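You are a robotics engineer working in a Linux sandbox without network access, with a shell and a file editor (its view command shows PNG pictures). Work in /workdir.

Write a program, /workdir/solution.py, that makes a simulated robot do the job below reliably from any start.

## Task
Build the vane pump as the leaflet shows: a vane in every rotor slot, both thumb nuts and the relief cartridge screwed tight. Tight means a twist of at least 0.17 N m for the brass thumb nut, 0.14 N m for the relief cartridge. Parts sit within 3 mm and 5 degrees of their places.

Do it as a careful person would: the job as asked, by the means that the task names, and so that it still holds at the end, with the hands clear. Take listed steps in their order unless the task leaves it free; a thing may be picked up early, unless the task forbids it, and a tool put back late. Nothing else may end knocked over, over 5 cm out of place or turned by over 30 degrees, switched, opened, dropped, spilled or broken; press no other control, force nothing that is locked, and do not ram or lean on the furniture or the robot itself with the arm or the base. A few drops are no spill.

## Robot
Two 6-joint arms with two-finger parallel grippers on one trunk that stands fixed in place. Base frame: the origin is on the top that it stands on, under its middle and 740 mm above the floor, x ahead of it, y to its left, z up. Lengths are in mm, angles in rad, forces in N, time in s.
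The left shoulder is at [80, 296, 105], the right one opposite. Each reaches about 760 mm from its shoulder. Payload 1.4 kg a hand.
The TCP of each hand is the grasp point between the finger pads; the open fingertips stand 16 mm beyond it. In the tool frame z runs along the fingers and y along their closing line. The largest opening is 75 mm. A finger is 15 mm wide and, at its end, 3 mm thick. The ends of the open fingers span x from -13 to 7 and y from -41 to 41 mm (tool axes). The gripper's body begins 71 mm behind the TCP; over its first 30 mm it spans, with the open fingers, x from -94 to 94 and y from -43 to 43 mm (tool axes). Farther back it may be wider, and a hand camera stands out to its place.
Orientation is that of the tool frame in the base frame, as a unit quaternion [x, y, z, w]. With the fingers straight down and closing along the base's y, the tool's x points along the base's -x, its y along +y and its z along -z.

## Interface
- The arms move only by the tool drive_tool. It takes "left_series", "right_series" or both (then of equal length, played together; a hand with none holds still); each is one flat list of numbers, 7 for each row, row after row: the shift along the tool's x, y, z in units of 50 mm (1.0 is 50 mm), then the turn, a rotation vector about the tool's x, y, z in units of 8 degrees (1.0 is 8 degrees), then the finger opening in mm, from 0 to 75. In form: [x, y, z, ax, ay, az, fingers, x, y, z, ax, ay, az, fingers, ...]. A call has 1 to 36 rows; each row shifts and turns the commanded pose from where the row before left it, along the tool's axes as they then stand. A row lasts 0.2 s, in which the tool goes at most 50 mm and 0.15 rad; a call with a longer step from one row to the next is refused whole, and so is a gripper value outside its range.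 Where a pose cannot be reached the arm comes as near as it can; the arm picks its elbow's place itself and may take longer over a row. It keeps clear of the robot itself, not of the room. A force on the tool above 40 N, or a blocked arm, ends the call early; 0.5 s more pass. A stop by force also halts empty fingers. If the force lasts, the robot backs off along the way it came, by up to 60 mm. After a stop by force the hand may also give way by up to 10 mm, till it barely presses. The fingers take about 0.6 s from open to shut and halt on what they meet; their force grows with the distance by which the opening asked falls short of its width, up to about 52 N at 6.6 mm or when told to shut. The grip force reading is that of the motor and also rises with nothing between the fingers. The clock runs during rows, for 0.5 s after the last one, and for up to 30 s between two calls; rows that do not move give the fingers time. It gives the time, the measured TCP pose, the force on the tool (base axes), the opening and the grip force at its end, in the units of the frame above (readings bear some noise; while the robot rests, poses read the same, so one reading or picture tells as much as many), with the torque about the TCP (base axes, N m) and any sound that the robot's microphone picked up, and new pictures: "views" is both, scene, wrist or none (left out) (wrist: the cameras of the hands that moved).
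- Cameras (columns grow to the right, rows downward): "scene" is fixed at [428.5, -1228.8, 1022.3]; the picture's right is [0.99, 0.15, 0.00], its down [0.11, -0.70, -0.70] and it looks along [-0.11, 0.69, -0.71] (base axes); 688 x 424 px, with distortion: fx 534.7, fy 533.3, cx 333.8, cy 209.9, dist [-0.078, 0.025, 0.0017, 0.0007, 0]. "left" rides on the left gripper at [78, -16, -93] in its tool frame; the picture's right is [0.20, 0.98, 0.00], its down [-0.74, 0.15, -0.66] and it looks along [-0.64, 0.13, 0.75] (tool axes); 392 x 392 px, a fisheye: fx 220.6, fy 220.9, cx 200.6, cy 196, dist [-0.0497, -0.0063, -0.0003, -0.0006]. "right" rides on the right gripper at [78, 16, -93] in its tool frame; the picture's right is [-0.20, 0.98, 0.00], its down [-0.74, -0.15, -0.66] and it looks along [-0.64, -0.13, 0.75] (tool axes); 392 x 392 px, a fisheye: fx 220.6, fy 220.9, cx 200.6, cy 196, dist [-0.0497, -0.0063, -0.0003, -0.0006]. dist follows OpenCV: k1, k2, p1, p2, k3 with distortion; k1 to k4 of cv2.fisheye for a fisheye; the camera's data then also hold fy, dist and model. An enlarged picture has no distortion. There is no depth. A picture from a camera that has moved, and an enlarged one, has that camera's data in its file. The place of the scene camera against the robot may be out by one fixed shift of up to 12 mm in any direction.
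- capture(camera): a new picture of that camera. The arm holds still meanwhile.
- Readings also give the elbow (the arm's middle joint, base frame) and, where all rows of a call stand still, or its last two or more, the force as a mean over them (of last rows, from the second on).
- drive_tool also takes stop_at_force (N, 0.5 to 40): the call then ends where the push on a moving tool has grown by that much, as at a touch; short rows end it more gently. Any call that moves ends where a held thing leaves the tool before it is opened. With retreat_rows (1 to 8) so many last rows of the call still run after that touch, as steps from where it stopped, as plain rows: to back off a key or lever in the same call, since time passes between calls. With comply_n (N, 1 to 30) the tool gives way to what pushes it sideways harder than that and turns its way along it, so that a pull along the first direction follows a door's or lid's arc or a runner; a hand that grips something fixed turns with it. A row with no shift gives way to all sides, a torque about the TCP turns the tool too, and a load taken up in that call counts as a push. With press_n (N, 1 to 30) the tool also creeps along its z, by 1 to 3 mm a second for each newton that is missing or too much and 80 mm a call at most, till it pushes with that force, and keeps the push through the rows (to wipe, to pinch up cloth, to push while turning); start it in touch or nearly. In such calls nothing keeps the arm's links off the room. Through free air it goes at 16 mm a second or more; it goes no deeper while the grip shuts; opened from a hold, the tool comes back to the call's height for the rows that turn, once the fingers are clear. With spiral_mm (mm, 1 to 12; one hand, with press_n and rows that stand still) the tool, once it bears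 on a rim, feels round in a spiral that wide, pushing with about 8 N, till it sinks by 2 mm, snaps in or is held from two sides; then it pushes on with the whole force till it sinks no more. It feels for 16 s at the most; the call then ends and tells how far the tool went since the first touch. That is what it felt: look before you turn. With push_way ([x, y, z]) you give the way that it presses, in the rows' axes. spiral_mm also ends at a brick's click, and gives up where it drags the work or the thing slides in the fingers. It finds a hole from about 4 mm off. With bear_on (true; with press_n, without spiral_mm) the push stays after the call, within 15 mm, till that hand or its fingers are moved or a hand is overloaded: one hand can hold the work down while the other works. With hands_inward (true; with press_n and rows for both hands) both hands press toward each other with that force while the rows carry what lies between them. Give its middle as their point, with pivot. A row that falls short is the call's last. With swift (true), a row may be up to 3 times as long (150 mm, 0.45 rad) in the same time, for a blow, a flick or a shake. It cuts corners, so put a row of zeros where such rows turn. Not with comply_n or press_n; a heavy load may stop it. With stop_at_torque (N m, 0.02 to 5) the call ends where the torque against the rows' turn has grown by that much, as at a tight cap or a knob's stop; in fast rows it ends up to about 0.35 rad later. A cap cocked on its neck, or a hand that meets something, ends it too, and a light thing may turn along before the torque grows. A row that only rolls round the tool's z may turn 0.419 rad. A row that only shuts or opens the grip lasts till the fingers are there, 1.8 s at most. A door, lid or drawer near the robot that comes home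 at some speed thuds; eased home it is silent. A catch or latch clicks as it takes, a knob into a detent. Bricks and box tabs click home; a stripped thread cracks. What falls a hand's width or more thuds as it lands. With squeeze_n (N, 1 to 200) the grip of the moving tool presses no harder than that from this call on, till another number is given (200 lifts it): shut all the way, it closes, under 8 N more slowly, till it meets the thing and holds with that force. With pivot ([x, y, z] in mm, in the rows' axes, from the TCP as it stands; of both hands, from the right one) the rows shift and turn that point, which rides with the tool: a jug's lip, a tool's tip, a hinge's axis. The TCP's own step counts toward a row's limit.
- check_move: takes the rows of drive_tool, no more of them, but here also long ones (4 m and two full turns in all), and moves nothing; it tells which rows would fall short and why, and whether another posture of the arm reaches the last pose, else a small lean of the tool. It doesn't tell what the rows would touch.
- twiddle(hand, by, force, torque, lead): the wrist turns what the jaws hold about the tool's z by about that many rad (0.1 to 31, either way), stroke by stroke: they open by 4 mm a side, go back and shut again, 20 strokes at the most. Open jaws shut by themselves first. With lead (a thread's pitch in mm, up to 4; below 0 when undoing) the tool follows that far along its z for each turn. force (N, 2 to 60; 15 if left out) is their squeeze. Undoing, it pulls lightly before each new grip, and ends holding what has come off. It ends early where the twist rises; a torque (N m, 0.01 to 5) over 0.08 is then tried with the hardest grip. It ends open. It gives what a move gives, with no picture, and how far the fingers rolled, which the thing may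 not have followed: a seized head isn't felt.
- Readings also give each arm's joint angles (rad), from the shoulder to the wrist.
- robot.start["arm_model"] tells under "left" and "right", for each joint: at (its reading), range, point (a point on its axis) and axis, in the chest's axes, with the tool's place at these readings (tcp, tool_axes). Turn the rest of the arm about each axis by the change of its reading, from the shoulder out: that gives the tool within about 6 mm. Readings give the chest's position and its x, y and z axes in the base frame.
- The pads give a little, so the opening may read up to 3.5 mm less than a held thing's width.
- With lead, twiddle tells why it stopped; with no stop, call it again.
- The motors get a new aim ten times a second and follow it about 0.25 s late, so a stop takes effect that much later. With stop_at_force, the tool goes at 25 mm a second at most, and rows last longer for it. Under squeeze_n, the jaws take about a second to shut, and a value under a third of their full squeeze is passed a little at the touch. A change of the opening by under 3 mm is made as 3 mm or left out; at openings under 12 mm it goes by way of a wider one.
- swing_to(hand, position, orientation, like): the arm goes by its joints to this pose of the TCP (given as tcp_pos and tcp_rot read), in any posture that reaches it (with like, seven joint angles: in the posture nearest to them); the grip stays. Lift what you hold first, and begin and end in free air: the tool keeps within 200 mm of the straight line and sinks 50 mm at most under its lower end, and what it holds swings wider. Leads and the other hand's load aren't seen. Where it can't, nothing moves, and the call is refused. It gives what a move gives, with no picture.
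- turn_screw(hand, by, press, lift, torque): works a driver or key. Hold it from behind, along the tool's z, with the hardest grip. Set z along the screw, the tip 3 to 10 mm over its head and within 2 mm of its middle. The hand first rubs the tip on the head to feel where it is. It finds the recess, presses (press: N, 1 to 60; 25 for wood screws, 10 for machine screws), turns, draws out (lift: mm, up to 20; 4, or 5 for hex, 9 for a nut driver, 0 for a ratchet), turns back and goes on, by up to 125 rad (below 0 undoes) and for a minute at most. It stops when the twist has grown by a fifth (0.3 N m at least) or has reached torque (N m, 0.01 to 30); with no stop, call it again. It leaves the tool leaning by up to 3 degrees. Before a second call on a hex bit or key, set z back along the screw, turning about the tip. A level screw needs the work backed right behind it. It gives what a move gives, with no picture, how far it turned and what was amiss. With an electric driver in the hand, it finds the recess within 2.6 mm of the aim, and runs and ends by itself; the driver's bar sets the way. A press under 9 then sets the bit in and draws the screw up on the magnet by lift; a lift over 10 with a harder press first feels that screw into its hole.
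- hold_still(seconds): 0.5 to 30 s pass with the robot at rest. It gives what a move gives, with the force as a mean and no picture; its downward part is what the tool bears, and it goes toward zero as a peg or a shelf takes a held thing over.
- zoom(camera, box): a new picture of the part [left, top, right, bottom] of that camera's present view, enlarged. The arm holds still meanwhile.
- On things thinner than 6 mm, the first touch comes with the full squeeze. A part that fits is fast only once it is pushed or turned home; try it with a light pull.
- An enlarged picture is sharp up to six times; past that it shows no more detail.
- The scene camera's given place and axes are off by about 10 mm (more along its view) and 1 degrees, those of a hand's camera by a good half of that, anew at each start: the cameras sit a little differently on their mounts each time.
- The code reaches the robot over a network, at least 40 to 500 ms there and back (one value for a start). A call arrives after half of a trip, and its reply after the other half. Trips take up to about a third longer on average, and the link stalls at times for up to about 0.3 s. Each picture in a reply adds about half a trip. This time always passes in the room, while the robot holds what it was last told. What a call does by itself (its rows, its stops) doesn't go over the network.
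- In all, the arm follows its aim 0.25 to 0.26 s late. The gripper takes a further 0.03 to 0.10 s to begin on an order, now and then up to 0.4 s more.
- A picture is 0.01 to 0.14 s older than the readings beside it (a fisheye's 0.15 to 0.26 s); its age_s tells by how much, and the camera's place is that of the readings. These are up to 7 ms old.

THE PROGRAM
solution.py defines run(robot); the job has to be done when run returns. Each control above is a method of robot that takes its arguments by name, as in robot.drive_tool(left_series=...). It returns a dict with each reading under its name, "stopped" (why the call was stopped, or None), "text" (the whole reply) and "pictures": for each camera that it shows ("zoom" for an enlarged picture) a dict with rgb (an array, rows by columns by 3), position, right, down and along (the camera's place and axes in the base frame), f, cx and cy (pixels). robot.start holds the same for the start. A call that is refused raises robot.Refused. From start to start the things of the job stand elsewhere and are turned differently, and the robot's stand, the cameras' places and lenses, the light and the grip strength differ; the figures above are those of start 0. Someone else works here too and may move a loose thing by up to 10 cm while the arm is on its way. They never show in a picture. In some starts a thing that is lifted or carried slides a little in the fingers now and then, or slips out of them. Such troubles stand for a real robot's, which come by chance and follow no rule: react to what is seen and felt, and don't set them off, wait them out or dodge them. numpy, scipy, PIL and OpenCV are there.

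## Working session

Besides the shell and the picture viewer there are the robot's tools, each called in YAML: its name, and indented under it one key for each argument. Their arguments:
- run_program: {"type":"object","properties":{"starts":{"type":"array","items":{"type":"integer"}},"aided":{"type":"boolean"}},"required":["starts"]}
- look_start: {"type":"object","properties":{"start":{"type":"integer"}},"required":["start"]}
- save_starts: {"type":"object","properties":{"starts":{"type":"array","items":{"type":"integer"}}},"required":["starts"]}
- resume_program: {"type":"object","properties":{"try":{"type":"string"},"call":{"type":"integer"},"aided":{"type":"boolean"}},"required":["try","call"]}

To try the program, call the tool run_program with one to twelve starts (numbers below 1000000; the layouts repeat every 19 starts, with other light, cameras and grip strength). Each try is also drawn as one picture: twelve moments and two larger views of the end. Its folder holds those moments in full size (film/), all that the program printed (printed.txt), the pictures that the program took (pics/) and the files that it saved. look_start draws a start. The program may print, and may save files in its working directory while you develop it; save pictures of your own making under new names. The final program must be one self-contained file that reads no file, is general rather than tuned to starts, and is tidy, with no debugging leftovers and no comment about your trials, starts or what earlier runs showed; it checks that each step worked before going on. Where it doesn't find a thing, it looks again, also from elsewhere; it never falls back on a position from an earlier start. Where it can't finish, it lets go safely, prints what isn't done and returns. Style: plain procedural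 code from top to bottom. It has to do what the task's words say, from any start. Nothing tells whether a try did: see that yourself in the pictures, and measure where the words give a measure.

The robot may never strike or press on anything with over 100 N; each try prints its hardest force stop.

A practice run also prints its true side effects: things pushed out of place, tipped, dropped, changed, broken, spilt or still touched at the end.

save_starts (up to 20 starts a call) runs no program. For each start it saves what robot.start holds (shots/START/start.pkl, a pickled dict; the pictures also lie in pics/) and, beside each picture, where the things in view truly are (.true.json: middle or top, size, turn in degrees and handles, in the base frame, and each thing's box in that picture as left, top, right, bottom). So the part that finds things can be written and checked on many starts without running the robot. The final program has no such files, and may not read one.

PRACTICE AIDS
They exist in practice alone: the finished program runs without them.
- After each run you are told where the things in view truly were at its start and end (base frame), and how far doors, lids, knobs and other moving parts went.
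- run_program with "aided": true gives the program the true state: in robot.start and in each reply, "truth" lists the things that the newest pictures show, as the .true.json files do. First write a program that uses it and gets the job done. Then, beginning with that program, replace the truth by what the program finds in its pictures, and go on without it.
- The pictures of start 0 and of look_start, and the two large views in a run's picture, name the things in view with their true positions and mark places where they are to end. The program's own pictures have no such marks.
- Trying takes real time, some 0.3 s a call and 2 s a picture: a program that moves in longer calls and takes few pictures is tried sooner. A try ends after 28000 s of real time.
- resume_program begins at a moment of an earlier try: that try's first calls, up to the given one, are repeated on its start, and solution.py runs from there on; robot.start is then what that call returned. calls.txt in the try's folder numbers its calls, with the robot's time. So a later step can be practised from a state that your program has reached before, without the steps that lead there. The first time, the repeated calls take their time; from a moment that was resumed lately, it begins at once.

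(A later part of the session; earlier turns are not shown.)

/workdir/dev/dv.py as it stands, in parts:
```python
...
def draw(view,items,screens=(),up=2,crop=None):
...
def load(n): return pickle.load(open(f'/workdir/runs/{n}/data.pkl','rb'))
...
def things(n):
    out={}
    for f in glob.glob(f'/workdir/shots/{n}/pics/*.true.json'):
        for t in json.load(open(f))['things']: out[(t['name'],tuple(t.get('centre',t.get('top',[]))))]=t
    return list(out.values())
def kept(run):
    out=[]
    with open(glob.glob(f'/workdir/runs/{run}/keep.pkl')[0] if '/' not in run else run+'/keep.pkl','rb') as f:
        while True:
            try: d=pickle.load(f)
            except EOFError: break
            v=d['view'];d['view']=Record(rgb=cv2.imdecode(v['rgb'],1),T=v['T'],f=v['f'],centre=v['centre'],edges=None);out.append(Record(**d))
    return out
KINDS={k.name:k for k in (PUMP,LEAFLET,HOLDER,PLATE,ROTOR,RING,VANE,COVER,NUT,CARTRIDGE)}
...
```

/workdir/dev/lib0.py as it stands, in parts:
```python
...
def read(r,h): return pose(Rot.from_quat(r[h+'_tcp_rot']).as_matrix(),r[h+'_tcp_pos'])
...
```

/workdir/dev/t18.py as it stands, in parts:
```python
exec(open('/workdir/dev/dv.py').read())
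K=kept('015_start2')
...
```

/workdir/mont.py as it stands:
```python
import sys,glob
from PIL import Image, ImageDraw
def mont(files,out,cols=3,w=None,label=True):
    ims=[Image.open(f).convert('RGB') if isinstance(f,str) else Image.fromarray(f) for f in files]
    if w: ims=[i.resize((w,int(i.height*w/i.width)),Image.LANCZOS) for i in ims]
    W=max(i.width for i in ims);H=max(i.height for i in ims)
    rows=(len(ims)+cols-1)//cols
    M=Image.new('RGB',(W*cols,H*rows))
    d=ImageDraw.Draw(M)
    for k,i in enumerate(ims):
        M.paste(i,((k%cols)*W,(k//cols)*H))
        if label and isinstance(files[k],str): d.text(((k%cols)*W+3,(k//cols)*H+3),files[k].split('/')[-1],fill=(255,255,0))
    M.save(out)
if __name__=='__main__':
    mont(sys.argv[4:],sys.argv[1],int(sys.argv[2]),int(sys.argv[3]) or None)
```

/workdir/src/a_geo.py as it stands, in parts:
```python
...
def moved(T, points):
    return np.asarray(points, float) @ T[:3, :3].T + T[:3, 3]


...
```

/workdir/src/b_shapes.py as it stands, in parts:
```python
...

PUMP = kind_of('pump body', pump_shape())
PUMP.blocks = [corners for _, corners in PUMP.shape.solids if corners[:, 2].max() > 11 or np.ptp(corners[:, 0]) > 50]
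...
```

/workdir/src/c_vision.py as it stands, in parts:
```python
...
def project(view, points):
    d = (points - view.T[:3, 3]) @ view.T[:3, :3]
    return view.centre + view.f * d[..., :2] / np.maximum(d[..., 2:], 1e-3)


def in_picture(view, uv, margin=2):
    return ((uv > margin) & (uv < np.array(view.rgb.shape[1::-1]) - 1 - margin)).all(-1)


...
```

run_program:
  starts: [19,20,22,25,26,27,28,30,32,33,35,37]

```text
start 19: the program ran to its end; ended at 130 s after 57 calls; force stops 0; side effects: none; picture: runs/021_start19/film.png
truly, at the start (base frame, mm): bronze port plate middle [174.0, -200.0, 4.0], turned 32.0 degrees; cam ring middle [303.0, -33.0, 12.0], turned -36.0 degrees; slotted rotor middle [215.0, 68.0, 12.0], turned 0.0 degrees; pump vane middle [450.0, -363.0, 16.0], turned 39.0 degrees; pump vane middle [475.0, -394.0, 16.0], turned 39.0 degrees; pump vane middle [501.0, -425.0, 16.0], turned 39.0 degrees; pump vane middle [526.0, -456.0, 16.0], turned 39.0 degrees; pump vane middle [481.0, -338.0, 16.0], turned 39.0 degrees; pump vane middle [506.0, -368.0, 16.0], turned 39.0 degrees; pump vane middle [532.0, -399.0, 16.0], turned 39.0 degrees; pump vane middle [557.0, -430.0, 16.0], turned 39.0 degrees; clear pump cover middle [147.0, 201.0, 6.0], turned -100.0 degrees; brass thumb nut middle [519.0, -596.0, 7.0], turned 36.0 degrees; brass thumb nut middle [356.0, -396.0, 7.0], turned -148.0 degrees; relief cartridge middle [539.0, -308.0, 13.0], turned 73.0 degrees; leaflet middle [694.0, 227.0, 133.0], turned 135.0 degrees
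truly, at the end (base frame, mm): bronze port plate middle [174.0, -200.0, 4.0], turned 32.0 degrees; cam ring middle [303.0, -33.0, 12.0], turned -36.0 degrees; slotted rotor middle [215.0, 68.0, 12.0], turned 0.0 degrees; pump vane middle [450.0, -363.0, 16.0], turned 39.0 degrees; pump vane middle [475.0, -394.0, 16.0], turned 39.0 degrees; pump vane middle [501.0, -425.0, 16.0], turned 39.0 degrees; pump vane middle [526.0, -456.0, 16.0], turned 39.0 degrees; pump vane middle [481.0, -338.0, 16.0], turned 39.0 degrees; pump vane middle [506.0, -368.0, 16.0], turned 39.0 degrees; pump vane middle [532.0, -399.0, 16.0], turned 39.0 degrees; pump vane middle [557.0, -430.0, 16.0], turned 39.0 degrees; clear pump cover middle [147.0, 201.0, 6.0], turned -100.0 degrees; brass thumb nut middle [519.0, -596.0, 7.0], turned 36.0 degrees; brass thumb nut middle [356.0, -396.0, 7.0], turned -148.0 degrees; relief cartridge middle [539.0, -308.0, 13.0], turned 73.0 degrees

start 20: the program ran to its end; ended at 108 s after 60 calls; force stops 0; side effects: none; picture: runs/021_start20/film.png
truly, at the start (base frame, mm): bronze port plate middle [317.0, 173.0, 4.0], turned -5.0 degrees; cam ring middle [424.0, 68.0, 12.0], turned -161.0 degrees; slotted rotor middle [189.0, -61.0, 12.0], turned 152.0 degrees; pump vane middle [211.0, -313.0, 16.0], turned -1.0 degrees; pump vane middle [211.0, -353.0, 16.0], turned -1.0 degrees; pump vane middle [210.0, -393.0, 16.0], turned -1.0 degrees; pump vane middle [210.0, -433.0, 16.0], turned -1.0 degrees; pump vane middle [251.0, -313.0, 16.0], turned -1.0 degrees; pump vane middle [251.0, -353.0, 16.0], turned -1.0 degrees; pump vane middle [250.0, -393.0, 16.0], turned -1.0 degrees; pump vane middle [250.0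, -433.0, 16.0], turned -1.0 degrees; clear pump cover middle [345.0, 316.0, 6.0], turned -149.0 degrees; brass thumb nut middle [219.0, -157.0, 7.0], turned 33.0 degrees; brass thumb nut middle [380.0, -145.0, 7.0], turned 39.0 degrees; relief cartridge middle [397.0, -297.0, 13.0], turned 148.0 degrees; vane holder middle [230.0, -373.0, 6.0], turned -91.0 degrees
truly, at the end (base frame, mm): bronze port plate middle [317.0, 173.0, 4.0], turned -5.0 degrees; cam ring middle [424.0, 68.0, 12.0], turned -161.0 degrees; slotted rotor middle [189.0, -61.0, 12.0], turned 152.0 degrees; pump vane middle [211.0, -313.0, 16.0], turned -1.0 degrees; pump vane middle [211.0, -353.0, 16.0], turned -1.0 degrees; pump vane middle [210.0, -393.0, 16.0], turned -1.0 degrees; pump vane middle [210.0, -433.0, 16.0], turned -1.0 degrees; pump vane middle [251.0, -313.0, 16.0], turned -1.0 degrees; pump vane middle [251.0, -353.0, 16.0], turned -1.0 degrees; pump vane middle [250.0, -393.0, 16.0], turned -1.0 degrees; pump vane middle [250.0, -433.0, 16.0], turned -1.0 degrees; clear pump cover middle [345.0, 316.0, 6.0], turned -149.0 degrees; brass thumb nut middle [219.0, -157.0, 7.0], turned 33.0 degrees; brass thumb nut middle [380.0, -145.0, 7.0], turned 39.0 degrees; relief cartridge middle [397.0, -297.0, 13.0], turned 148.0 degrees; vane holder middle [230.0, -373.0, 6.0], turned -91.0 degrees

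start 22: the program ran to its end; ended at 128 s after 58 calls; force stops 0; side effects: none; picture: runs/021_start22/film.png
truly, at the start (base frame, mm): bronze port plate middle [208.0, -247.0, 4.0], turned 46.0 degrees; cam ring middle [240.0, -3.0, 12.0], turned -50.0 degrees; slotted rotor middle [180.0, -85.0, 12.0], turned -17.0 degrees; pump vane middle [471.0, -388.0, 16.0], turned 24.0 degrees; pump vane middle [488.0, -425.0, 16.0], turned 24.0 degrees; pump vane middle [504.0, -461.0, 16.0], turned 24.0 degrees; pump vane middle [520.0, -498.0, 16.0], turned 24.0 degrees; pump vane middle [508.0, -372.0, 16.0], turned 24.0 degrees; pump vane middle [524.0, -409.0, 16.0], turned 24.0 degrees; pump vane middle [541.0, -445.0, 16.0], turned 24.0 degrees; pump vane middle [557.0, -482.0, 16.0], turned 24.0 degrees; clear pump cover middle [76.0, 95.0, 6.0], turned 48.0 degrees; brass thumb nut middle [451.0, -310.0, 7.0], turned 122.0 degrees; brass thumb nut middle [685.0, -285.0, 7.0], turned -46.0 degrees; relief cartridge middle [590.0, -335.0, 13.0], turned -152.0 degrees; leaflet middle [504.0, 4.0, 133.0], turned -48.0 degrees
truly, at the end (base frame, mm): bronze port plate middle [208.0, -247.0, 4.0], turned 46.0 degrees; cam ring middle [240.0, -3.0, 12.0], turned -50.0 degrees; slotted rotor middle [180.0, -85.0, 12.0], turned -17.0 degrees; pump vane middle [471.0, -388.0, 16.0], turned 24.0 degrees; pump vane middle [488.0, -425.0, 16.0], turned 24.0 degrees; pump vane middle [504.0, -461.0, 16.0], turned 24.0 degrees; pump vane middle [520.0, -498.0, 16.0], turned 24.0 degrees; pump vane middle [508.0, -372.0, 16.0], turned 24.0 degrees; pump vane middle [524.0, -409.0, 16.0], turned 24.0 degrees; pump vane middle [541.0,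 -445.0, 16.0], turned 24.0 degrees; pump vane middle [557.0, -482.0, 16.0], turned 24.0 degrees; clear pump cover middle [76.0, 95.0, 6.0], turned 48.0 degrees; brass thumb nut middle [451.0, -310.0, 7.0], turned 122.0 degrees; brass thumb nut middle [685.0, -285.0, 7.0], turned -46.0 degrees; relief cartridge middle [590.0, -335.0, 13.0], turned -152.0 degrees; leaflet middle [504.0, 4.0, 133.0], turned -48.0 degrees

start 25: the program ran to its end; ended at 295 s after 179 calls; force stops 0; side effects: none; picture: runs/021_start25/film.png
truly, at the start (base frame, mm): bronze port plate middle [647.0, 73.0, 4.0], turned 121.0 degrees; cam ring middle [478.0, 159.0, 12.0], turned 113.0 degrees; slotted rotor middle [719.0, -241.0, 12.0], turned -98.0 degrees; pump vane middle [252.0, 148.0, 16.0], turned -50.0 degrees; pump vane middle [222.0, 122.0, 16.0], turned -50.0 degrees; pump vane middle [191.0, 97.0, 16.0], turned -50.0 degrees; pump vane middle [160.0, 71.0, 16.0], turned -50.0 degrees; pump vane middle [278.0, 117.0, 16.0], turned -50.0 degrees; pump vane middle [217.0, 66.0, 16.0], turned -50.0 degrees; pump vane middle [186.0, 40.0, 16.0], turned -50.0 degrees; clear pump cover middle [528.0, -129.0, 6.0], turned 154.0 degrees; brass thumb nut middle [120.0, -177.0, 7.0], turned 120.0 degrees; brass thumb nut middle [343.0, -97.0, 7.0], turned 28.0 degrees; relief cartridge middle [281.0, -113.0, 13.0], turned -95.0 degrees; leaflet middle [537.0, -235.0, 142.0], turned -128.0 degrees; vane holder middle [219.0, 94.0, 6.0], turned -140.0 degrees
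truly, at the end (base frame, mm): bronze port plate middle [647.0, 73.0, 4.0], turned 121.0 degrees; cam ring middle [478.0, 159.0, 12.0], turned 113.0 degrees; slotted rotor middle [719.0, -241.0, 12.0], turned -98.0 degrees; pump vane middle [252.0, 148.0, 16.0], turned -50.0 degrees; pump vane middle [222.0, 122.0, 16.0], turned -50.0 degrees; pump vane middle [191.0, 97.0, 16.0], turned -50.0 degrees; pump vane middle [278.0, 117.0, 16.0], turned -50.0 degrees; pump vane middle [247.0, 92.0, 16.0], turned -50.0 degrees; pump vane middle [217.0, 66.0, 16.0], turned -50.0 degrees; pump vane middle [186.0, 40.0, 16.0], turned -50.0 degrees; clear pump cover middle [528.0, -129.0, 6.0], turned 154.0 degrees; brass thumb nut middle [120.0, -177.0, 7.0], turned 120.0 degrees; brass thumb nut middle [343.0, -97.0, 7.0], turned 28.0 degrees; relief cartridge middle [281.0, -113.0, 13.0], turned -95.0 degrees; vane holder middle [219.0, 94.0, 6.0], turned -140.0 degrees; blanking plate middle [150.0, -725.0, 9.0], turned 90.0 degrees

start 26: the program ran to its end; ended at 256 s after 140 calls; force stops 0; side effects: none; picture: runs/021_start26/film.png
truly, at the start (base frame, mm): bronze port plate middle [172.0, -101.0, 4.0], turned -104.0 degrees; cam ring middle [238.0, 18.0, 12.0], turned 137.0 degrees; slotted rotor middle [471.0, -187.0, 12.0], turned -52.0 degrees; pump vane middle [384.0, -363.0, 16.0], turned 19.0 degrees; pump vane middle [397.0, -400.0, 16.0], turned 19.0 degrees; pump vane middle [410.0, -438.0, 16.0], turned 19.0 degrees; pump vane middle [423.0, -476.0, 16.0], turned 19.0 degrees; pump vane middle [421.0, -349.0, 16.0], turned 19.0 degrees; pump vane middle [435.0, -387.0, 16.0], turned 19.0 degrees; pump vane middle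 [448.0, -425.0, 16.0], turned 19.0 degrees; pump vane middle [461.0, -463.0, 16.0], turned 19.0 degrees; clear pump cover middle [105.0, 134.0, 6.0], turned 30.0 degrees; brass thumb nut middle [544.0, -515.0, 7.0], turned 62.0 degrees; brass thumb nut middle [266.0, -329.0, 7.0], turned -168.0 degrees; relief cartridge middle [669.0, -485.0, 13.0], turned 26.0 degrees; vane holder middle [422.0, -413.0, 6.0], turned -71.0 degrees
truly, at the end (base frame, mm): bronze port plate middle [172.0, -101.0, 4.0], turned -104.0 degrees; cam ring middle [238.0, 18.0, 12.0], turned 137.0 degrees; slotted rotor middle [471.0, -187.0, 12.0], turned -52.0 degrees; pump vane middle [384.0, -363.0, 16.0], turned 19.0 degrees; pump vane middle [397.0, -400.0, 16.0], turned 19.0 degrees; pump vane middle [410.0, -438.0, 16.0], turned 19.0 degrees; pump vane middle [423.0, -476.0, 16.0], turned 19.0 degrees; pump vane middle [421.0, -349.0, 16.0], turned 19.0 degrees; pump vane middle [435.0, -387.0, 16.0], turned 19.0 degrees; pump vane middle [448.0, -425.0, 16.0], turned 19.0 degrees; pump vane middle [461.0, -463.0, 16.0], turned 19.0 degrees; clear pump cover middle [105.0, 134.0, 6.0], turned 30.0 degrees; brass thumb nut middle [544.0, -515.0, 7.0], turned 62.0 degrees; brass thumb nut middle [266.0, -329.0, 7.0], turned -168.0 degrees; relief cartridge middle [669.0, -485.0, 13.0], turned 26.0 degrees; vane holder middle [422.0, -413.0, 6.0], turned -71.0 degrees

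start 27: the program ran to its end; ended at 61 s after 27 calls; force stops 0; side effects: none; picture: runs/021_start27/film.png
truly, at the start (base frame, mm): bronze port plate middle [241.0, -266.0, 4.0], turned -114.0 degrees; cam ring middle [422.0, -19.0, 12.0], turned 36.0 degrees; slotted rotor middle [87.0, 124.0, 12.0], turned 128.0 degrees; pump vane middle [433.0, -247.0, 16.0], turned 53.0 degrees; pump vane middle [465.0, -271.0, 16.0], turned 53.0 degrees; pump vane middle [497.0, -295.0, 16.0], turned 53.0 degrees; pump vane middle [529.0, -319.0, 16.0], turned 53.0 degrees; pump vane middle [457.0, -215.0, 16.0], turned 53.0 degrees; pump vane middle [489.0, -239.0, 16.0], turned 53.0 degrees; pump vane middle [521.0, -263.0, 16.0], turned 53.0 degrees; pump vane middle [553.0, -287.0, 16.0], turned 53.0 degrees; clear pump cover middle [201.0, 19.0, 6.0], turned 25.0 degrees; brass thumb nut middle [316.0, -455.0, 7.0], turned -163.0 degrees; brass thumb nut middle [402.0, -300.0, 7.0], turned -160.0 degrees; relief cartridge middle [706.0, -328.0, 13.0], turned -133.0 degrees; vane holder middle [493.0, -267.0, 6.0], turned -37.0 degrees
truly, at the end (base frame, mm): bronze port plate middle [241.0, -266.0, 4.0], turned -114.0 degrees; cam ring middle [422.0, -19.0, 12.0], turned 36.0 degrees; slotted rotor middle [87.0, 124.0, 12.0], turned 128.0 degrees; pump vane middle [433.0, -247.0, 16.0], turned 53.0 degrees; pump vane middle [457.0, -215.0, 16.0], turned 53.0 degrees; pump vane middle [489.0, -239.0, 16.0], turned 53.0 degrees; pump vane middle [521.0, -263.0, 16.0], turned 53.0 degrees; pump vane middle [553.0, -287.0, 16.0], turned 53.0 degrees; clear pump cover middle [201.0, 19.0, 6.0], turned 25.0 degrees; brass thumb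 nut middle [316.0, -455.0, 7.0], turned -163.0 degrees; relief cartridge middle [706.0, -328.0, 13.0], turned -133.0 degrees; leaflet middle [560.0, 97.0, 133.0], turned -46.0 degrees; vane holder middle [493.0, -267.0, 6.0], turned -37.0 degrees; cartridge holder middle [629.0, -325.0, 9.0], turned -45.0 degrees
raceback (most recent call last):
  File "<string>", line 73, in run
  File "solution.py", line 6, in body
    make_way(arms[0])
    ~~~~~~~~^^^^^^^^^
  File "/workdir/src/i_job.py", line 16, in make_way
    calibrate_arm(arm)
    ~~~~~~~~~~~~~^^^^^
  File "/workdir/src/f_look.py", line 234, in calibrate_arm
    travel(arm, q)
    ~~~~~~^^^^^^^^
  File "/workdir/src/e_plan.py", line 184, in travel
    raise Trouble('the %s arm fell short' % arm.name)
<run_path>.Trouble: the right arm fell short

start 28: the program ran to its end; ended at 309 s after 156 calls; force stops 0; side effects: none; picture: runs/021_start28/film.png
truly, at the start (base frame, mm): bronze port plate middle [282.0, 169.0, 4.0], turned 113.0 degrees; cam ring middle [432.0, -95.0, 12.0], turned 47.0 degrees; slotted rotor middle [126.0, -46.0, 12.0], turned -75.0 degrees; pump vane middle [178.0, -232.0, 16.0], turned 14.0 degrees; pump vane middle [188.0, -271.0, 16.0], turned 14.0 degrees; pump vane middle [197.0, -309.0, 16.0], turned 14.0 degrees; pump vane middle [207.0, -348.0, 16.0], turned 14.0 degrees; pump vane middle [217.0, -222.0, 16.0], turned 14.0 degrees; pump vane middle [226.0, -261.0, 16.0], turned 14.0 degrees; pump vane middle [236.0, -300.0, 16.0], turned 14.0 degrees; pump vane middle [245.0, -339.0, 16.0], turned 14.0 degrees; clear pump cover middle [237.0, 323.0, 6.0], turned 28.0 degrees; brass thumb nut middle [451.0, -455.0, 7.0], turned 3.0 degrees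; relief cartridge middle [326.0, -256.0, 13.0], turned -27.0 degrees; cartridge holder middle [365.0, -425.0, 9.0], turned -90.0 degrees; vane holder middle [212.0, -285.0, 6.0], turned -76.0 degrees
truly, at the end (base frame, mm): bronze port plate middle [282.0, 169.0, 4.0], turned 113.0 degrees; cam ring middle [432.0, -95.0, 12.0], turned 47.0 degrees; slotted rotor middle [126.0, -46.0, 12.0], turned -75.0 degrees; pump vane middle [178.0, -232.0, 16.0], turned 14.0 degrees; pump vane middle [188.0, -271.0, 16.0], turned 14.0 degrees; pump vane middle [197.0, -309.0, 16.0], turned 14.0 degrees; pump vane middle [207.0, -348.0, 16.0], turned 14.0 degrees; pump vane middle [217.0, -222.0, 16.0], turned 14.0 degrees; pump vane middle [226.0, -261.0, 16.0], turned 14.0 degrees; pump vane middle [236.0, -300.0, 16.0], turned 14.0 degrees; pump vane middle [245.0, -339.0, 16.0], turned 14.0 degrees; clear pump cover middle [237.0, 323.0, 6.0], turned 28.0 degrees; brass thumb nut middle [451.0, -455.0, 7.0], turned 3.0 degrees; brass thumb nut middle [123.0, -432.0, 7.0], turned 10.0 degrees; relief cartridge middle [326.0, -256.0, 13.0], turned -27.0 degrees; vane holder middle [212.0, -285.0, 6.0], turned -76.0 degrees

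start 30: the program ran to its end; ended at 175 s after 86 calls; force stops 0; side effects: none; picture: runs/021_start30/film.png
truly, at the start (base frame, mm): bronze port plate middle [534.0, 279.0, 4.0], turned -139.0 degrees; cam ring middle [473.0, 77.0, 12.0], turned 38.0 degrees; slotted rotor middle [331.0, 306.0, 12.0], turned -43.0 degrees; pump vane middle [223.0, 102.0, 16.0], turned -75.0 degrees; pump vane middle [185.0, 91.0, 16.0], turned -75.0 degrees; pump vane middle [146.0, 81.0, 16.0], turned -75.0 degrees; pump vane middle [107.0, 71.0, 16.0], turned -75.0 degrees; pump vane middle [234.0, 63.0, 16.0], turned -75.0 degrees; pump vane middle [195.0, 53.0, 16.0], turned -75.0 degrees; pump vane middle [156.0, 43.0, 16.0], turned -75.0 degrees; pump vane middle [118.0, 32.0, 16.0], turned -75.0 degrees; clear pump cover middle [565.0, 444.0, 6.0], turned 73.0 degrees; brass thumb nut middle [52.0, 94.0, 7.0], turned -25.0 degrees; brass thumb nut middle [375.0, -91.0, 7.0], turned 33.0 degrees; relief cartridge middle [30.0, -91.0, 13.0], turned 65.0 degrees; cartridge holder middle [170.0, -134.0, 9.0], turned -135.0 degrees
truly, at the end (base frame, mm): bronze port plate middle [534.0, 279.0, 4.0], turned -139.0 degrees; cam ring middle [473.0, 77.0, 12.0], turned 38.0 degrees; slotted rotor middle [331.0, 306.0, 12.0], turned -43.0 degrees; pump vane middle [223.0, 102.0, 16.0], turned -75.0 degrees; pump vane middle [185.0, 91.0, 16.0], turned -75.0 degrees; pump vane middle [146.0, 81.0, 16.0], turned -75.0 degrees; pump vane middle [107.0, 71.0, 16.0], turned -75.0 degrees; pump vane middle [234.0, 63.0, 16.0], turned -75.0 degrees; pump vane middle [195.0, 53.0, 16.0], turned -75.0 degrees; pump vane middle [156.0, 43.0, 16.0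], turned -75.0 degrees; pump vane middle [118.0, 32.0, 16.0], turned -75.0 degrees; clear pump cover middle [565.0, 444.0, 6.0], turned 73.0 degrees; brass thumb nut middle [52.0, 94.0, 7.0], turned -25.0 degrees; brass thumb nut middle [375.0, -91.0, 7.0], turned 33.0 degrees; relief cartridge middle [30.0, -91.0, 13.0], turned 65.0 degrees; vane holder middle [170.0, 67.0, 6.0], turned -165.0 degrees
ack (most recent call last):
  File "<string>", line 73, in run
  File "solution.py", line 10, in body
    make_way(arm);survey(arm)
    ~~~~~~~~^^^^^
  File "/workdir/src/i_job.py", line 16, in make_way
    calibrate_arm(arm)
    ~~~~~~~~~~~~~^^^^^
  File "/workdir/src/f_look.py", line 234, in calibrate_arm
    travel(arm, q)
    ~~~~~~^^^^^^^^
  File "/workdir/src/e_plan.py", line 184, in travel
    raise Trouble('the %s arm fell short' % arm.name)
<run_path>.Trouble: the right arm fell short

start 32: the program ran to its end; ended at 290 s after 161 calls; force stops 0; side effects: none; picture: runs/021_start32/film.png
truly, at the start (base frame, mm): bronze port plate middle [178.0, -224.0, 4.0], turned -5.0 degrees; cam ring middle [388.0, 17.0, 12.0], turned -168.0 degrees; slotted rotor middle [202.0, 239.0, 12.0], turned -132.0 degrees; pump vane middle [418.0, -290.0, 16.0], turned 22.0 degrees; pump vane middle [433.0, -327.0, 16.0], turned 22.0 degrees; pump vane middle [448.0, -364.0, 16.0], turned 22.0 degrees; pump vane middle [463.0, -402.0, 16.0], turned 22.0 degrees; pump vane middle [456.0, -275.0, 16.0], turned 22.0 degrees; pump vane middle [470.0, -312.0, 16.0], turned 22.0 degrees; pump vane middle [485.0, -350.0, 16.0], turned 22.0 degrees; pump vane middle [500.0, -387.0, 16.0], turned 22.0 degrees; clear pump cover middle [180.0, -39.0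, 6.0], turned -145.0 degrees; brass thumb nut middle [591.0, -229.0, 7.0], turned -65.0 degrees; brass thumb nut middle [532.0, -437.0, 7.0], turned 130.0 degrees; relief cartridge middle [687.0, -417.0, 13.0], turned 166.0 degrees; vane holder middle [459.0, -338.0, 6.0], turned -68.0 degrees
truly, at the end (base frame, mm): bronze port plate middle [178.0, -224.0, 4.0], turned -5.0 degrees; cam ring middle [388.0, 17.0, 12.0], turned -168.0 degrees; slotted rotor middle [202.0, 239.0, 12.0], turned -132.0 degrees; pump vane middle [418.0, -290.0, 16.0], turned 22.0 degrees; pump vane middle [433.0, -327.0, 16.0], turned 22.0 degrees; pump vane middle [448.0, -364.0, 16.0], turned 22.0 degrees; pump vane middle [463.0, -402.0, 16.0], turned 22.0 degrees; pump vane middle [456.0, -275.0, 16.0], turned 22.0 degrees; pump vane middle [470.0, -312.0, 16.0], turned 22.0 degrees; pump vane middle [485.0, -350.0, 16.0], turned 22.0 degrees; pump vane middle [500.0, -387.0, 16.0], turned 22.0 degrees; clear pump cover middle [180.0, -39.0, 6.0], turned -145.0 degrees; brass thumb nut middle [591.0, -229.0, 7.0], turned -65.0 degrees; brass thumb nut middle [532.0, -437.0, 7.0], turned 130.0 degrees; relief cartridge middle [687.0, -417.0, 13.0], turned 166.0 degrees; vane holder middle [459.0, -338.0, 6.0], turned -68.0 degrees

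start 33: the simulator could not run this start; take another

start 35: the program ran to its end; ended at 259 s after 153 calls; force stops 0; side effects: none; picture: runs/021_start35/film.png
truly, at the start (base frame, mm): bronze port plate middle [212.0, 244.0, 4.0], turned -89.0 degrees; cam ring middle [521.0, 364.0, 12.0], turned -61.0 degrees; slotted rotor middle [446.0, 126.0, 12.0], turned -36.0 degrees; pump vane middle [178.0, 89.0, 16.0], turned -38.0 degrees; pump vane middle [154.0, 57.0, 16.0], turned -38.0 degrees; pump vane middle [129.0, 26.0, 16.0], turned -38.0 degrees; pump vane middle [104.0, -6.0, 16.0], turned -38.0 degrees; pump vane middle [210.0, 64.0, 16.0], turned -38.0 degrees; pump vane middle [185.0, 33.0, 16.0], turned -38.0 degrees; pump vane middle [160.0, 1.0, 16.0], turned -38.0 degrees; pump vane middle [136.0, -30.0, 16.0], turned -38.0 degrees; clear pump cover middle [758.0, 373.0, 6.0], turned 31.0 degrees; brass thumb nut middle [92.0, 155.0, 7.0], turned 38.0 degrees; brass thumb nut middle [335.0, -151.0, 7.0], turned -146.0 degrees; relief cartridge middle [416.0, 48.0, 13.0], turned -26.0 degrees; cartridge holder middle [170.0, -134.0, 9.0], turned -135.0 degrees
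truly, at the end (base frame, mm): bronze port plate middle [212.0, 244.0, 4.0], turned -89.0 degrees; cam ring middle [521.0, 364.0, 12.0], turned -61.0 degrees; slotted rotor middle [446.0, 126.0, 12.0], turned -36.0 degrees; pump vane middle [178.0, 89.0, 16.0], turned -38.0 degrees; pump vane middle [154.0, 57.0, 16.0], turned -38.0 degrees; pump vane middle [129.0, 26.0, 16.0], turned -38.0 degrees; pump vane middle [104.0, -6.0, 16.0], turned -38.0 degrees; pump vane middle [210.0, 64.0, 16.0], turned -38.0 degrees; pump vane middle [185.0, 33.0, 16.0], turned -38.0 degrees; pump vane middle [160.0, 1.0, 16.0], turned -38.0 degrees; pump vane middle [136.0, -30.0, 16.0], turned -38.0 degrees; clear pump cover middle [758.0, 373.0, 6.0], turned 31.0 degrees; brass thumb nut middle [92.0, 155.0, 7.0], turned 38.0 degrees; brass thumb nut middle [335.0, -151.0, 7.0], turned -146.0 degrees; relief cartridge middle [416.0, 48.0, 13.0], turned -26.0 degrees; vane holder middle [157.0, 29.0, 6.0], turned -128.0 degrees

start 37: the program ran to its end; ended at 242 s after 111 calls; force stops 0; side effects: none; picture: runs/021_start37/film.png
truly, at the start (base frame, mm): bronze port plate middle [471.0, -158.0, 4.0], turned -82.0 degrees; cam ring middle [108.0, -44.0, 12.0], turned 63.0 degrees; slotted rotor middle [298.0, -45.0, 12.0], turned -13.0 degrees; pump vane middle [432.0, -397.0, 16.0], turned 43.0 degrees; pump vane middle [459.0, -427.0, 16.0], turned 43.0 degrees; pump vane middle [486.0, -456.0, 16.0], turned 43.0 degrees; pump vane middle [513.0, -485.0, 16.0], turned 43.0 degrees; pump vane middle [461.0, -370.0, 16.0], turned 43.0 degrees; pump vane middle [488.0, -399.0, 16.0], turned 43.0 degrees; pump vane middle [515.0, -429.0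, 16.0], turned 43.0 degrees; pump vane middle [543.0, -458.0, 16.0], turned 43.0 degrees; clear pump cover middle [247.0, 171.0, 6.0], turned 15.0 degrees; brass thumb nut middle [416.0, -513.0, 7.0], turned 106.0 degrees; brass thumb nut middle [466.0, -290.0, 7.0], turned -153.0 degrees; relief cartridge middle [523.0, -327.0, 13.0], turned 119.0 degrees; leaflet middle [694.0, 227.0, 133.0], turned 135.0 degrees
truly, at the end (base frame, mm): bronze port plate middle [471.0, -158.0, 4.0], turned -82.0 degrees; slotted rotor middle [298.0, -45.0, 12.0], turned -13.0 degrees; pump vane middle [432.0, -397.0, 16.0], turned 43.0 degrees; pump vane middle [459.0, -427.0, 16.0], turned 43.0 degrees; pump vane middle [486.0, -456.0, 16.0], turned 43.0 degrees; pump vane middle [513.0, -485.0, 16.0], turned 43.0 degrees; pump vane middle [461.0, -370.0, 16.0], turned 43.0 degrees; pump vane middle [488.0, -399.0, 16.0], turned 43.0 degrees; pump vane middle [515.0, -429.0, 16.0], turned 43.0 degrees; pump vane middle [543.0, -458.0, 16.0], turned 43.0 degrees; clear pump cover middle [247.0, 171.0, 6.0], turned 15.0 degrees; brass thumb nut middle [416.0, -513.0, 7.0], turned 106.0 degrees; brass thumb nut middle [466.0, -290.0, 7.0], turned -153.0 degrees; relief cartridge middle [523.0, -327.0, 13.0], turned 119.0 degrees; vane holder middle [487.0, -428.0, 6.0], turned -47.0 degrees
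```

```bash
cd /workdir; for d in runs/021_*; do echo $d; grep -E "SURVEY|Trouble|Error|cpu" $d/log.txt | cut -c1-150; done
```

```text
runs/021_start19
 128.1 SURVEY right [] 6
 128.1 cpu 30.442107154
runs/021_start20
 102.5 SURVEY right [] 8
 102.5 cpu 30.055104912
runs/021_start22
 127.0 SURVEY right [] 8
 127.0 cpu 29.35686175
runs/021_start25
 182.8 SURVEY left ['thumb nut', 'rotor', 'cover'] 8
 291.2 SURVEY right ['rotor'] 8
 291.2 cpu 86.872323589
runs/021_start26
 139.9 SURVEY right ['rotor'] 0
 254.2 SURVEY left ['rotor'] 0
 254.2 cpu 57.576761079
runs/021_start27
    raise Trouble('the %s arm fell short' % arm.name)
<run_path>.Trouble: the right arm fell short
  60.8 cpu 16.995052079
runs/021_start28
 177.1 SURVEY right ['cam ring'] 0
 305.2 SURVEY left ['cam ring'] 0
 305.2 cpu 76.225219155
runs/021_start30
 144.3 SURVEY left ['cam ring'] 1
    raise Trouble('the %s arm fell short' % arm.name)
<run_path>.Trouble: the right arm fell short
 175.2 cpu 45.689694945
runs/021_start32
 157.5 SURVEY right ['port plate', 'cam ring'] 8
 284.9 SURVEY left ['cam ring'] 8
 284.9 cpu 80.312148682
runs/021_start35
 143.1 SURVEY left ['relief cartridge', 'rotor'] 1
 256.9 SURVEY right ['rotor'] 1
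 256.9 cpu 67.902864285
runs/021_start37
 138.5 SURVEY right ['port plate'] 8
 241.4 SURVEY left ['port plate'] 8
 241.4 cpu 49.523336979
```

```bash
cd /workdir; cat > dev/truth.py <<'E'
EXTRA={0:[('vane holder',503.5,-397,-51)],3:[('vane holder',514,-435,-66)],6:[('brass thumb nut',120,-177,120)],8:[('slotted rotor',87,124,128)],9:[('vane holder',212,-285,-76)],
11:[('vane holder',170,67,-165)],13:[('brass thumb nut',532,-437,130)],16:[('vane holder',157,29,-128)],18:[('vane holder',487,-428,-47)]}
NAMES={'plate':'port plate','rotor':'rotor','cam ring':'cam ring','pump vane':'vane','vane holder':'vane holder','cover':'cover','nut':'thumb nut','relief':'relief cartridge','cartridge holder':'cartridge holder'}
def true_list(n):
    n%=19;out=[(t['name'],*t['centre'][:2],t['yaw']) for t in things(n) if 'centre' in t]+EXTRA.get(n,[])
    out=[([v for k,v in NAMES.items() if k in o[0]]+[None])[:1]+list(o[1:]) for o in out]
    if not any(o[0]=='cartridge holder' for o in out):
        out.append(['cartridge holder',*{1:(365,-425),2:(365,-425),9:(365,-425),10:(365,-425),11:(170,-134),16:(170,-134),6:(0,0)}.get(n,(629,-325)),0])
    return [o for o in out if o[0]]
E
cat > dev/t23.py <<'E'
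exec(open('/workdir/dev/dv.py').read());exec(open('/workdir/dev/truth.py').read())
import os
for d in sorted(glob.glob('/workdir/runs/%s_*'%sys.argv[1])):
    if not os.path.exists(d+'/found.pkl'): continue
    n=int(d.split('start')[-1]);tl=true_list(n);s=[]
    for name,T,doubt in pickle.load(open(d+'/found.pkl','rb')):
        if name in('vane','pump body','leaflet'): continue
        p=T[:2,3]-(T[:2,0]*12 if name=='relief cartridge' else 0)
        e=min(norm(p-t[1:3]) for t in tl if t[0]==name)
        s.append('%s %.0f'%(name.replace('cartridge holder','block').split()[-1][:5],e)+(' @%s'%T[:2,3].round() if e>25 else ''))
    K=kept(os.path.basename(d))
    print(n,n%19,' | '.join(s),'zooms',sum(k.tag[0]=='?' for k in K),'wides',sum(k.tag=='wide' for k in K))
E
python3 dev/t23.py 021; grep -h leaflet runs/021_*/log.txt | cut -c1-120
```

```text
19 0 nut 9 | nut 4 | cartr 6 | holde 11 | block 68 @[ 630. -393.] | plate 6 | ring 6 | rotor 6 | cover 5 zooms 16 wides 3
20 1 nut 8 | cartr 9 | holde 6 | block 6 | plate 8 | nut 7 | ring 8 | rotor 7 | cover 7 zooms 21 wides 2
22 3 nut 5 | holde 8 | block 82 @[ 629. -407.] | plate 4 | nut 17 | cartr 12 | ring 4 | rotor 4 | cover 9 zooms 17 wides 3
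25 6 plate 37 @[611.  82.] | ring 12 | cartr 10 | holde 8 | block 96 @[ 68. -68.] | nut 6 | cover 696 @[ 376. -808.] | nut 7 zooms 81 wides 18
26 7 nut 11 | nut 7 | cartr 11 | holde 10 | block 75 @[ 626. -400.] | plate 9 | ring 8 | cover 11 zooms 52 wides 18
28 9 nut 13 | cartr 9 | holde 637 @[ 671. -727.] | block 178 @[ 209. -340.] | plate 14 | nut 15 | rotor 5 | cover 15 zooms 69 wides 18
32 13 nut 19 | nut 17 | cartr 21 | holde 14 | block 9 | cover 11 | rotor 9 | plate 13 zooms 73 wides 18
35 16 holde 893 @[693. 743.] | ring 27 @[542. 381.] | cover 31 @[774. 399.] | plate 22 | nut 42 @[ 375. -138.] | nut 21 | block 35 @[ 205. -130.] | cartr 20 zooms 66 wides 18
37 18 nut 11 | nut 9 | holde 11 | block 79 @[ 625. -404.] | cartr 9 | rotor 6 | cover 8 | ring 10 zooms 23 wides 18
  98.6 #10 leaflet r f206 score 0.58 len 1392 [ 43.38 -17.97  -1.    -1.14   0.88  -2.03]
  85.8 #10 leaflet r f206 score 0.53 len 1293 [  8.23 -13.58  -1.9   -1.26   0.16  -2.52]
  96.2 #10 leaflet r f206 score 0.55 len 1474 [-3.41 14.46  3.46 -0.64  1.47 -3.94]
 110.1 #16 leaflet l f206 score 0.21 len 1081 [ 1.17 39.56 15.62 -0.44 -0.77 32.34]
  81.9 #10 leaflet r f206 score 0.54 len 1352 [-21.77  30.57   4.99  -0.71   0.77  -1.21]
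  89.3 #10 leaflet r f206 score 0.51 len 1332 [-0.12  2.26 -1.05 -0.77  0.41  0.98]
  83.4 #10 leaflet l f206 score 0.56 len 1206 [-12.66  -8.83  -0.77  -0.43  -0.81   4.46]
  84.0 #10 leaflet r f206 score 0.52 len 1241 [-6.64 -6.39  4.48  0.49  1.03  0.87]
  83.8 #10 leaflet l f206 score 0.56 len 1247 [-17.59  -5.    -4.02  -0.8   -1.01   2.33]
  85.8 #10 leaflet r f206 score 0.59 len 1368 [-17.62 -11.56   7.29  -0.25   0.82   0.29]
```

```bash
cd /workdir; cat > dev/t24.py <<'E'
exec(open('/workdir/dev/dv.py').read());exec(open('/workdir/dev/truth.py').read())
ims=[]
for n,name in ((26,'rotor'),(28,'cam ring'),(32,'cam ring'),(35,'rotor'),(37,'port plate'),(30,'cam ring')):
    K=kept('021_start%d'%n);t=[t for t in true_list(n) if t[0]==name][0];p=np.r_[t[1:3],12]
    print(n,name,[(k.n,k.h[0],'%.2f'%k.score) for k in K if k.tag=='? '+name and norm(k.T0[:2,3]-p[:2])<60])
    row=[]
    for k in K:
        if k.tag=='wide':
            uv=project(k.view,p)
            if in_picture(k.view,uv,10) and uv[1]<280 and moved(inv(k.view.T),p)[2]>0:
                im=cv2.getRectSubPix(k.view.rgb,(70,70),tuple(uv));im=cv2.resize(im,(140,140),interpolation=cv2.INTER_CUBIC);cv2.putText(im,'%d%s'%(k.n,k.h[0]),(2,12),0,.45,(255,0,0));row.append(im)
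    ims.append(np.hstack((row+[np.zeros((140,140,3),np.uint8)]*9)[:9]))
cv2.imwrite('v/a.png',np.vstack(ims)[...,::-1])
E
python3 dev/t24.py
```

```text
26 rotor []
28 cam ring []
32 cam ring []
35 rotor []
37 port plate []
30 cam ring []
```

View /workdir/v/a.png

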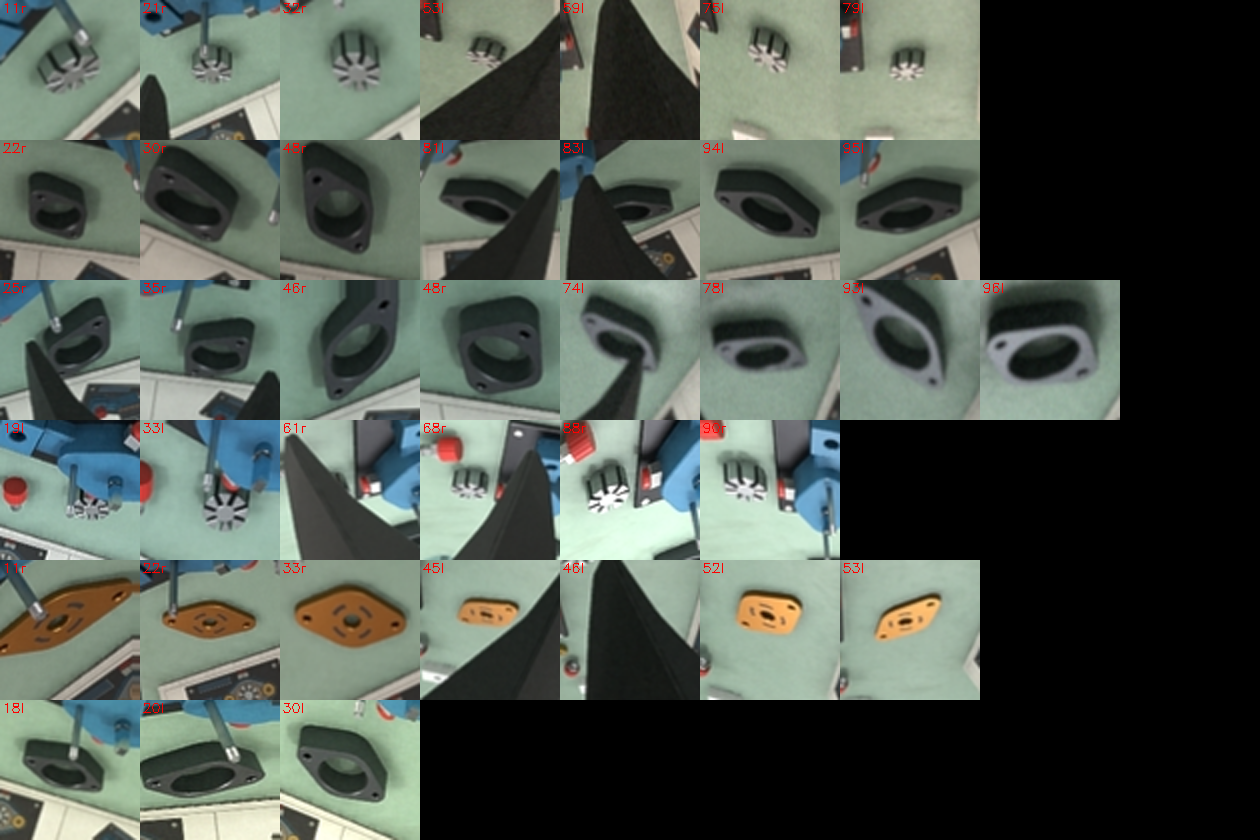

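```bash
cd /workdir; cat > dev/t25.py <<'E'
exec(open('/workdir/dev/dv.py').read());exec(open('/workdir/dev/truth.py').read())
import collections,os
good=collections.defaultdict(list);bad=collections.defaultdict(list);ims=[]
for d in sorted(glob.glob('/workdir/runs/%s_*'%sys.argv[1])):
    n=int(d.split('start')[-1])
    if n%19==14: continue
    tl=true_list(n)
    for k in kept(os.path.basename(d)):
        if k.tag[0]=='?':
            name=k.tag[2:];ok=min(norm(k.T[:2,3]-t[1:3]) for t in tl if t[0]==name)<(45 if name!='cartridge holder' else 100)
            (good if ok else bad)[name].append(round(k.score,2))
            if (ok and k.score<.33) or (not ok and k.score>.25):
                kind=dict(KINDS,**{'relief cartridge':LYING_CARTRIDGE,BLOCK.name:BLOCK})[name]
                im=cv2.resize(draw(k.view,[(kind.shape,k.T)],up=1),(196,196),interpolation=cv2.INTER_AREA);cv2.putText(im,'%d#%d %s %.2f'%(n,k.n,name[-6:],k.score),(2,12),0,.45,(255,0,0));ims.append(im)
for name in good: print(name,'good',sorted(good[name]),'bad',len(bad[name]),sorted(bad[name])[-6:])
mont(ims,'v/a.png',7)
E
python3 dev/t25.py 021 | sed 's/np.float64//g'; python3 - <<'E'
exec(open('/workdir/dev/dv.py').read())
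for n in (27,30):
    R=load('021_start%d'%n)['rec'];r=R[-1]
    print(r['h'],'from',r['r0'],'aim',r['aims'][-1],'got',r['r1'],r['F']);print(r['aims'][::6]);print([x['r1'] for x in R if x['h']=='left'][-1])
E
```

```text
thumb nut good [(0.31), (0.32), (0.33), (0.33), (0.33), (0.35), (0.36), (0.38), (0.39), (0.4), (0.41), (0.43), (0.43), (0.43), (0.44), (0.46), (0.49), (0.49), (0.49), (0.5)] bad 20 [(0.09), (0.1), (0.11), (0.13), (0.14), (0.15)]
relief cartridge good [(0.36), (0.38), (0.43), (0.44), (0.44), (0.47), (0.48), (0.5), (0.51), (0.51)] bad 3 [(0.1), (0.19), (0.21)]
vane holder good [(0.44), (0.45), (0.49), (0.56), (0.58), (0.59), (0.6)] bad 10 [(0.21), (0.29), (0.3), (0.3), (0.32), (0.33)]
cartridge holder good [(0.7), (0.71), (0.72), (0.72), (0.74), (0.75), (0.75), (0.76), (0.77)] bad 6 [(0.07), (0.12), (0.15), (0.21), (0.28), (0.41)]
port plate good [(0.42), (0.46), (0.48), (0.48), (0.49), (0.54), (0.55), (0.58), (0.59)] bad 16 [(0.09), (0.11), (0.12), (0.12), (0.15), (0.19)]
cam ring good [(0.52), (0.59), (0.6), (0.61), (0.62), (0.67), (0.68)] bad 117 [(0.19), (0.21), (0.22), (0.23), (0.25), (0.27)]
rotor good [(0.55), (0.56), (0.62), (0.63), (0.64), (0.65), (0.68)] bad 152 [(0.15), (0.15), (0.15), (0.16), (0.18), (0.21)]
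cover good [(0.42), (0.42), (0.46), (0.5), (0.52), (0.53), (0.54), (0.54), (0.64)] bad 40 [(0.2), (0.21), (0.21), (0.23), (0.29), (0.32)]
right from [ 0.59  0.26  1.3   1.45 -0.02  1.13] aim [ 0.5   0.41  1.16  1.5   0.2  -0.97] got [ 0.51  0.39  1.18  1.42  0.19 -0.96] [-4.3, -1.2, -3.1]
[[ 0.58  0.27  1.29  1.46 -0.    1.11]
 [ 0.56  0.31  1.25  1.47  0.05  0.54]
 [ 0.53  0.37  1.2   1.49  0.15 -0.41]
 [ 0.5   0.41  1.16  1.5   0.2  -0.97]]
[ 0.5  -0.43  1.82  1.42  0.02  0.02]
right from [ 1.01  0.68  0.8   1.27 -0.01  1.04] aim [ 0.9   0.92  0.43  1.45  0.23 -1.07] got [ 0.9   0.89  0.47  1.38  0.22 -1.05] [1.7, 2.4, 0.4]
[[ 1.    0.7   0.78  1.29  0.    1.02]
 [ 0.97  0.76  0.69  1.33  0.07  0.45]
 [ 0.92  0.86  0.52  1.41  0.17 -0.51]
 [ 0.9   0.92  0.43  1.45  0.23 -1.07]]
[ 0.5  -0.43  1.81  1.42 -0.   -0.06]
```

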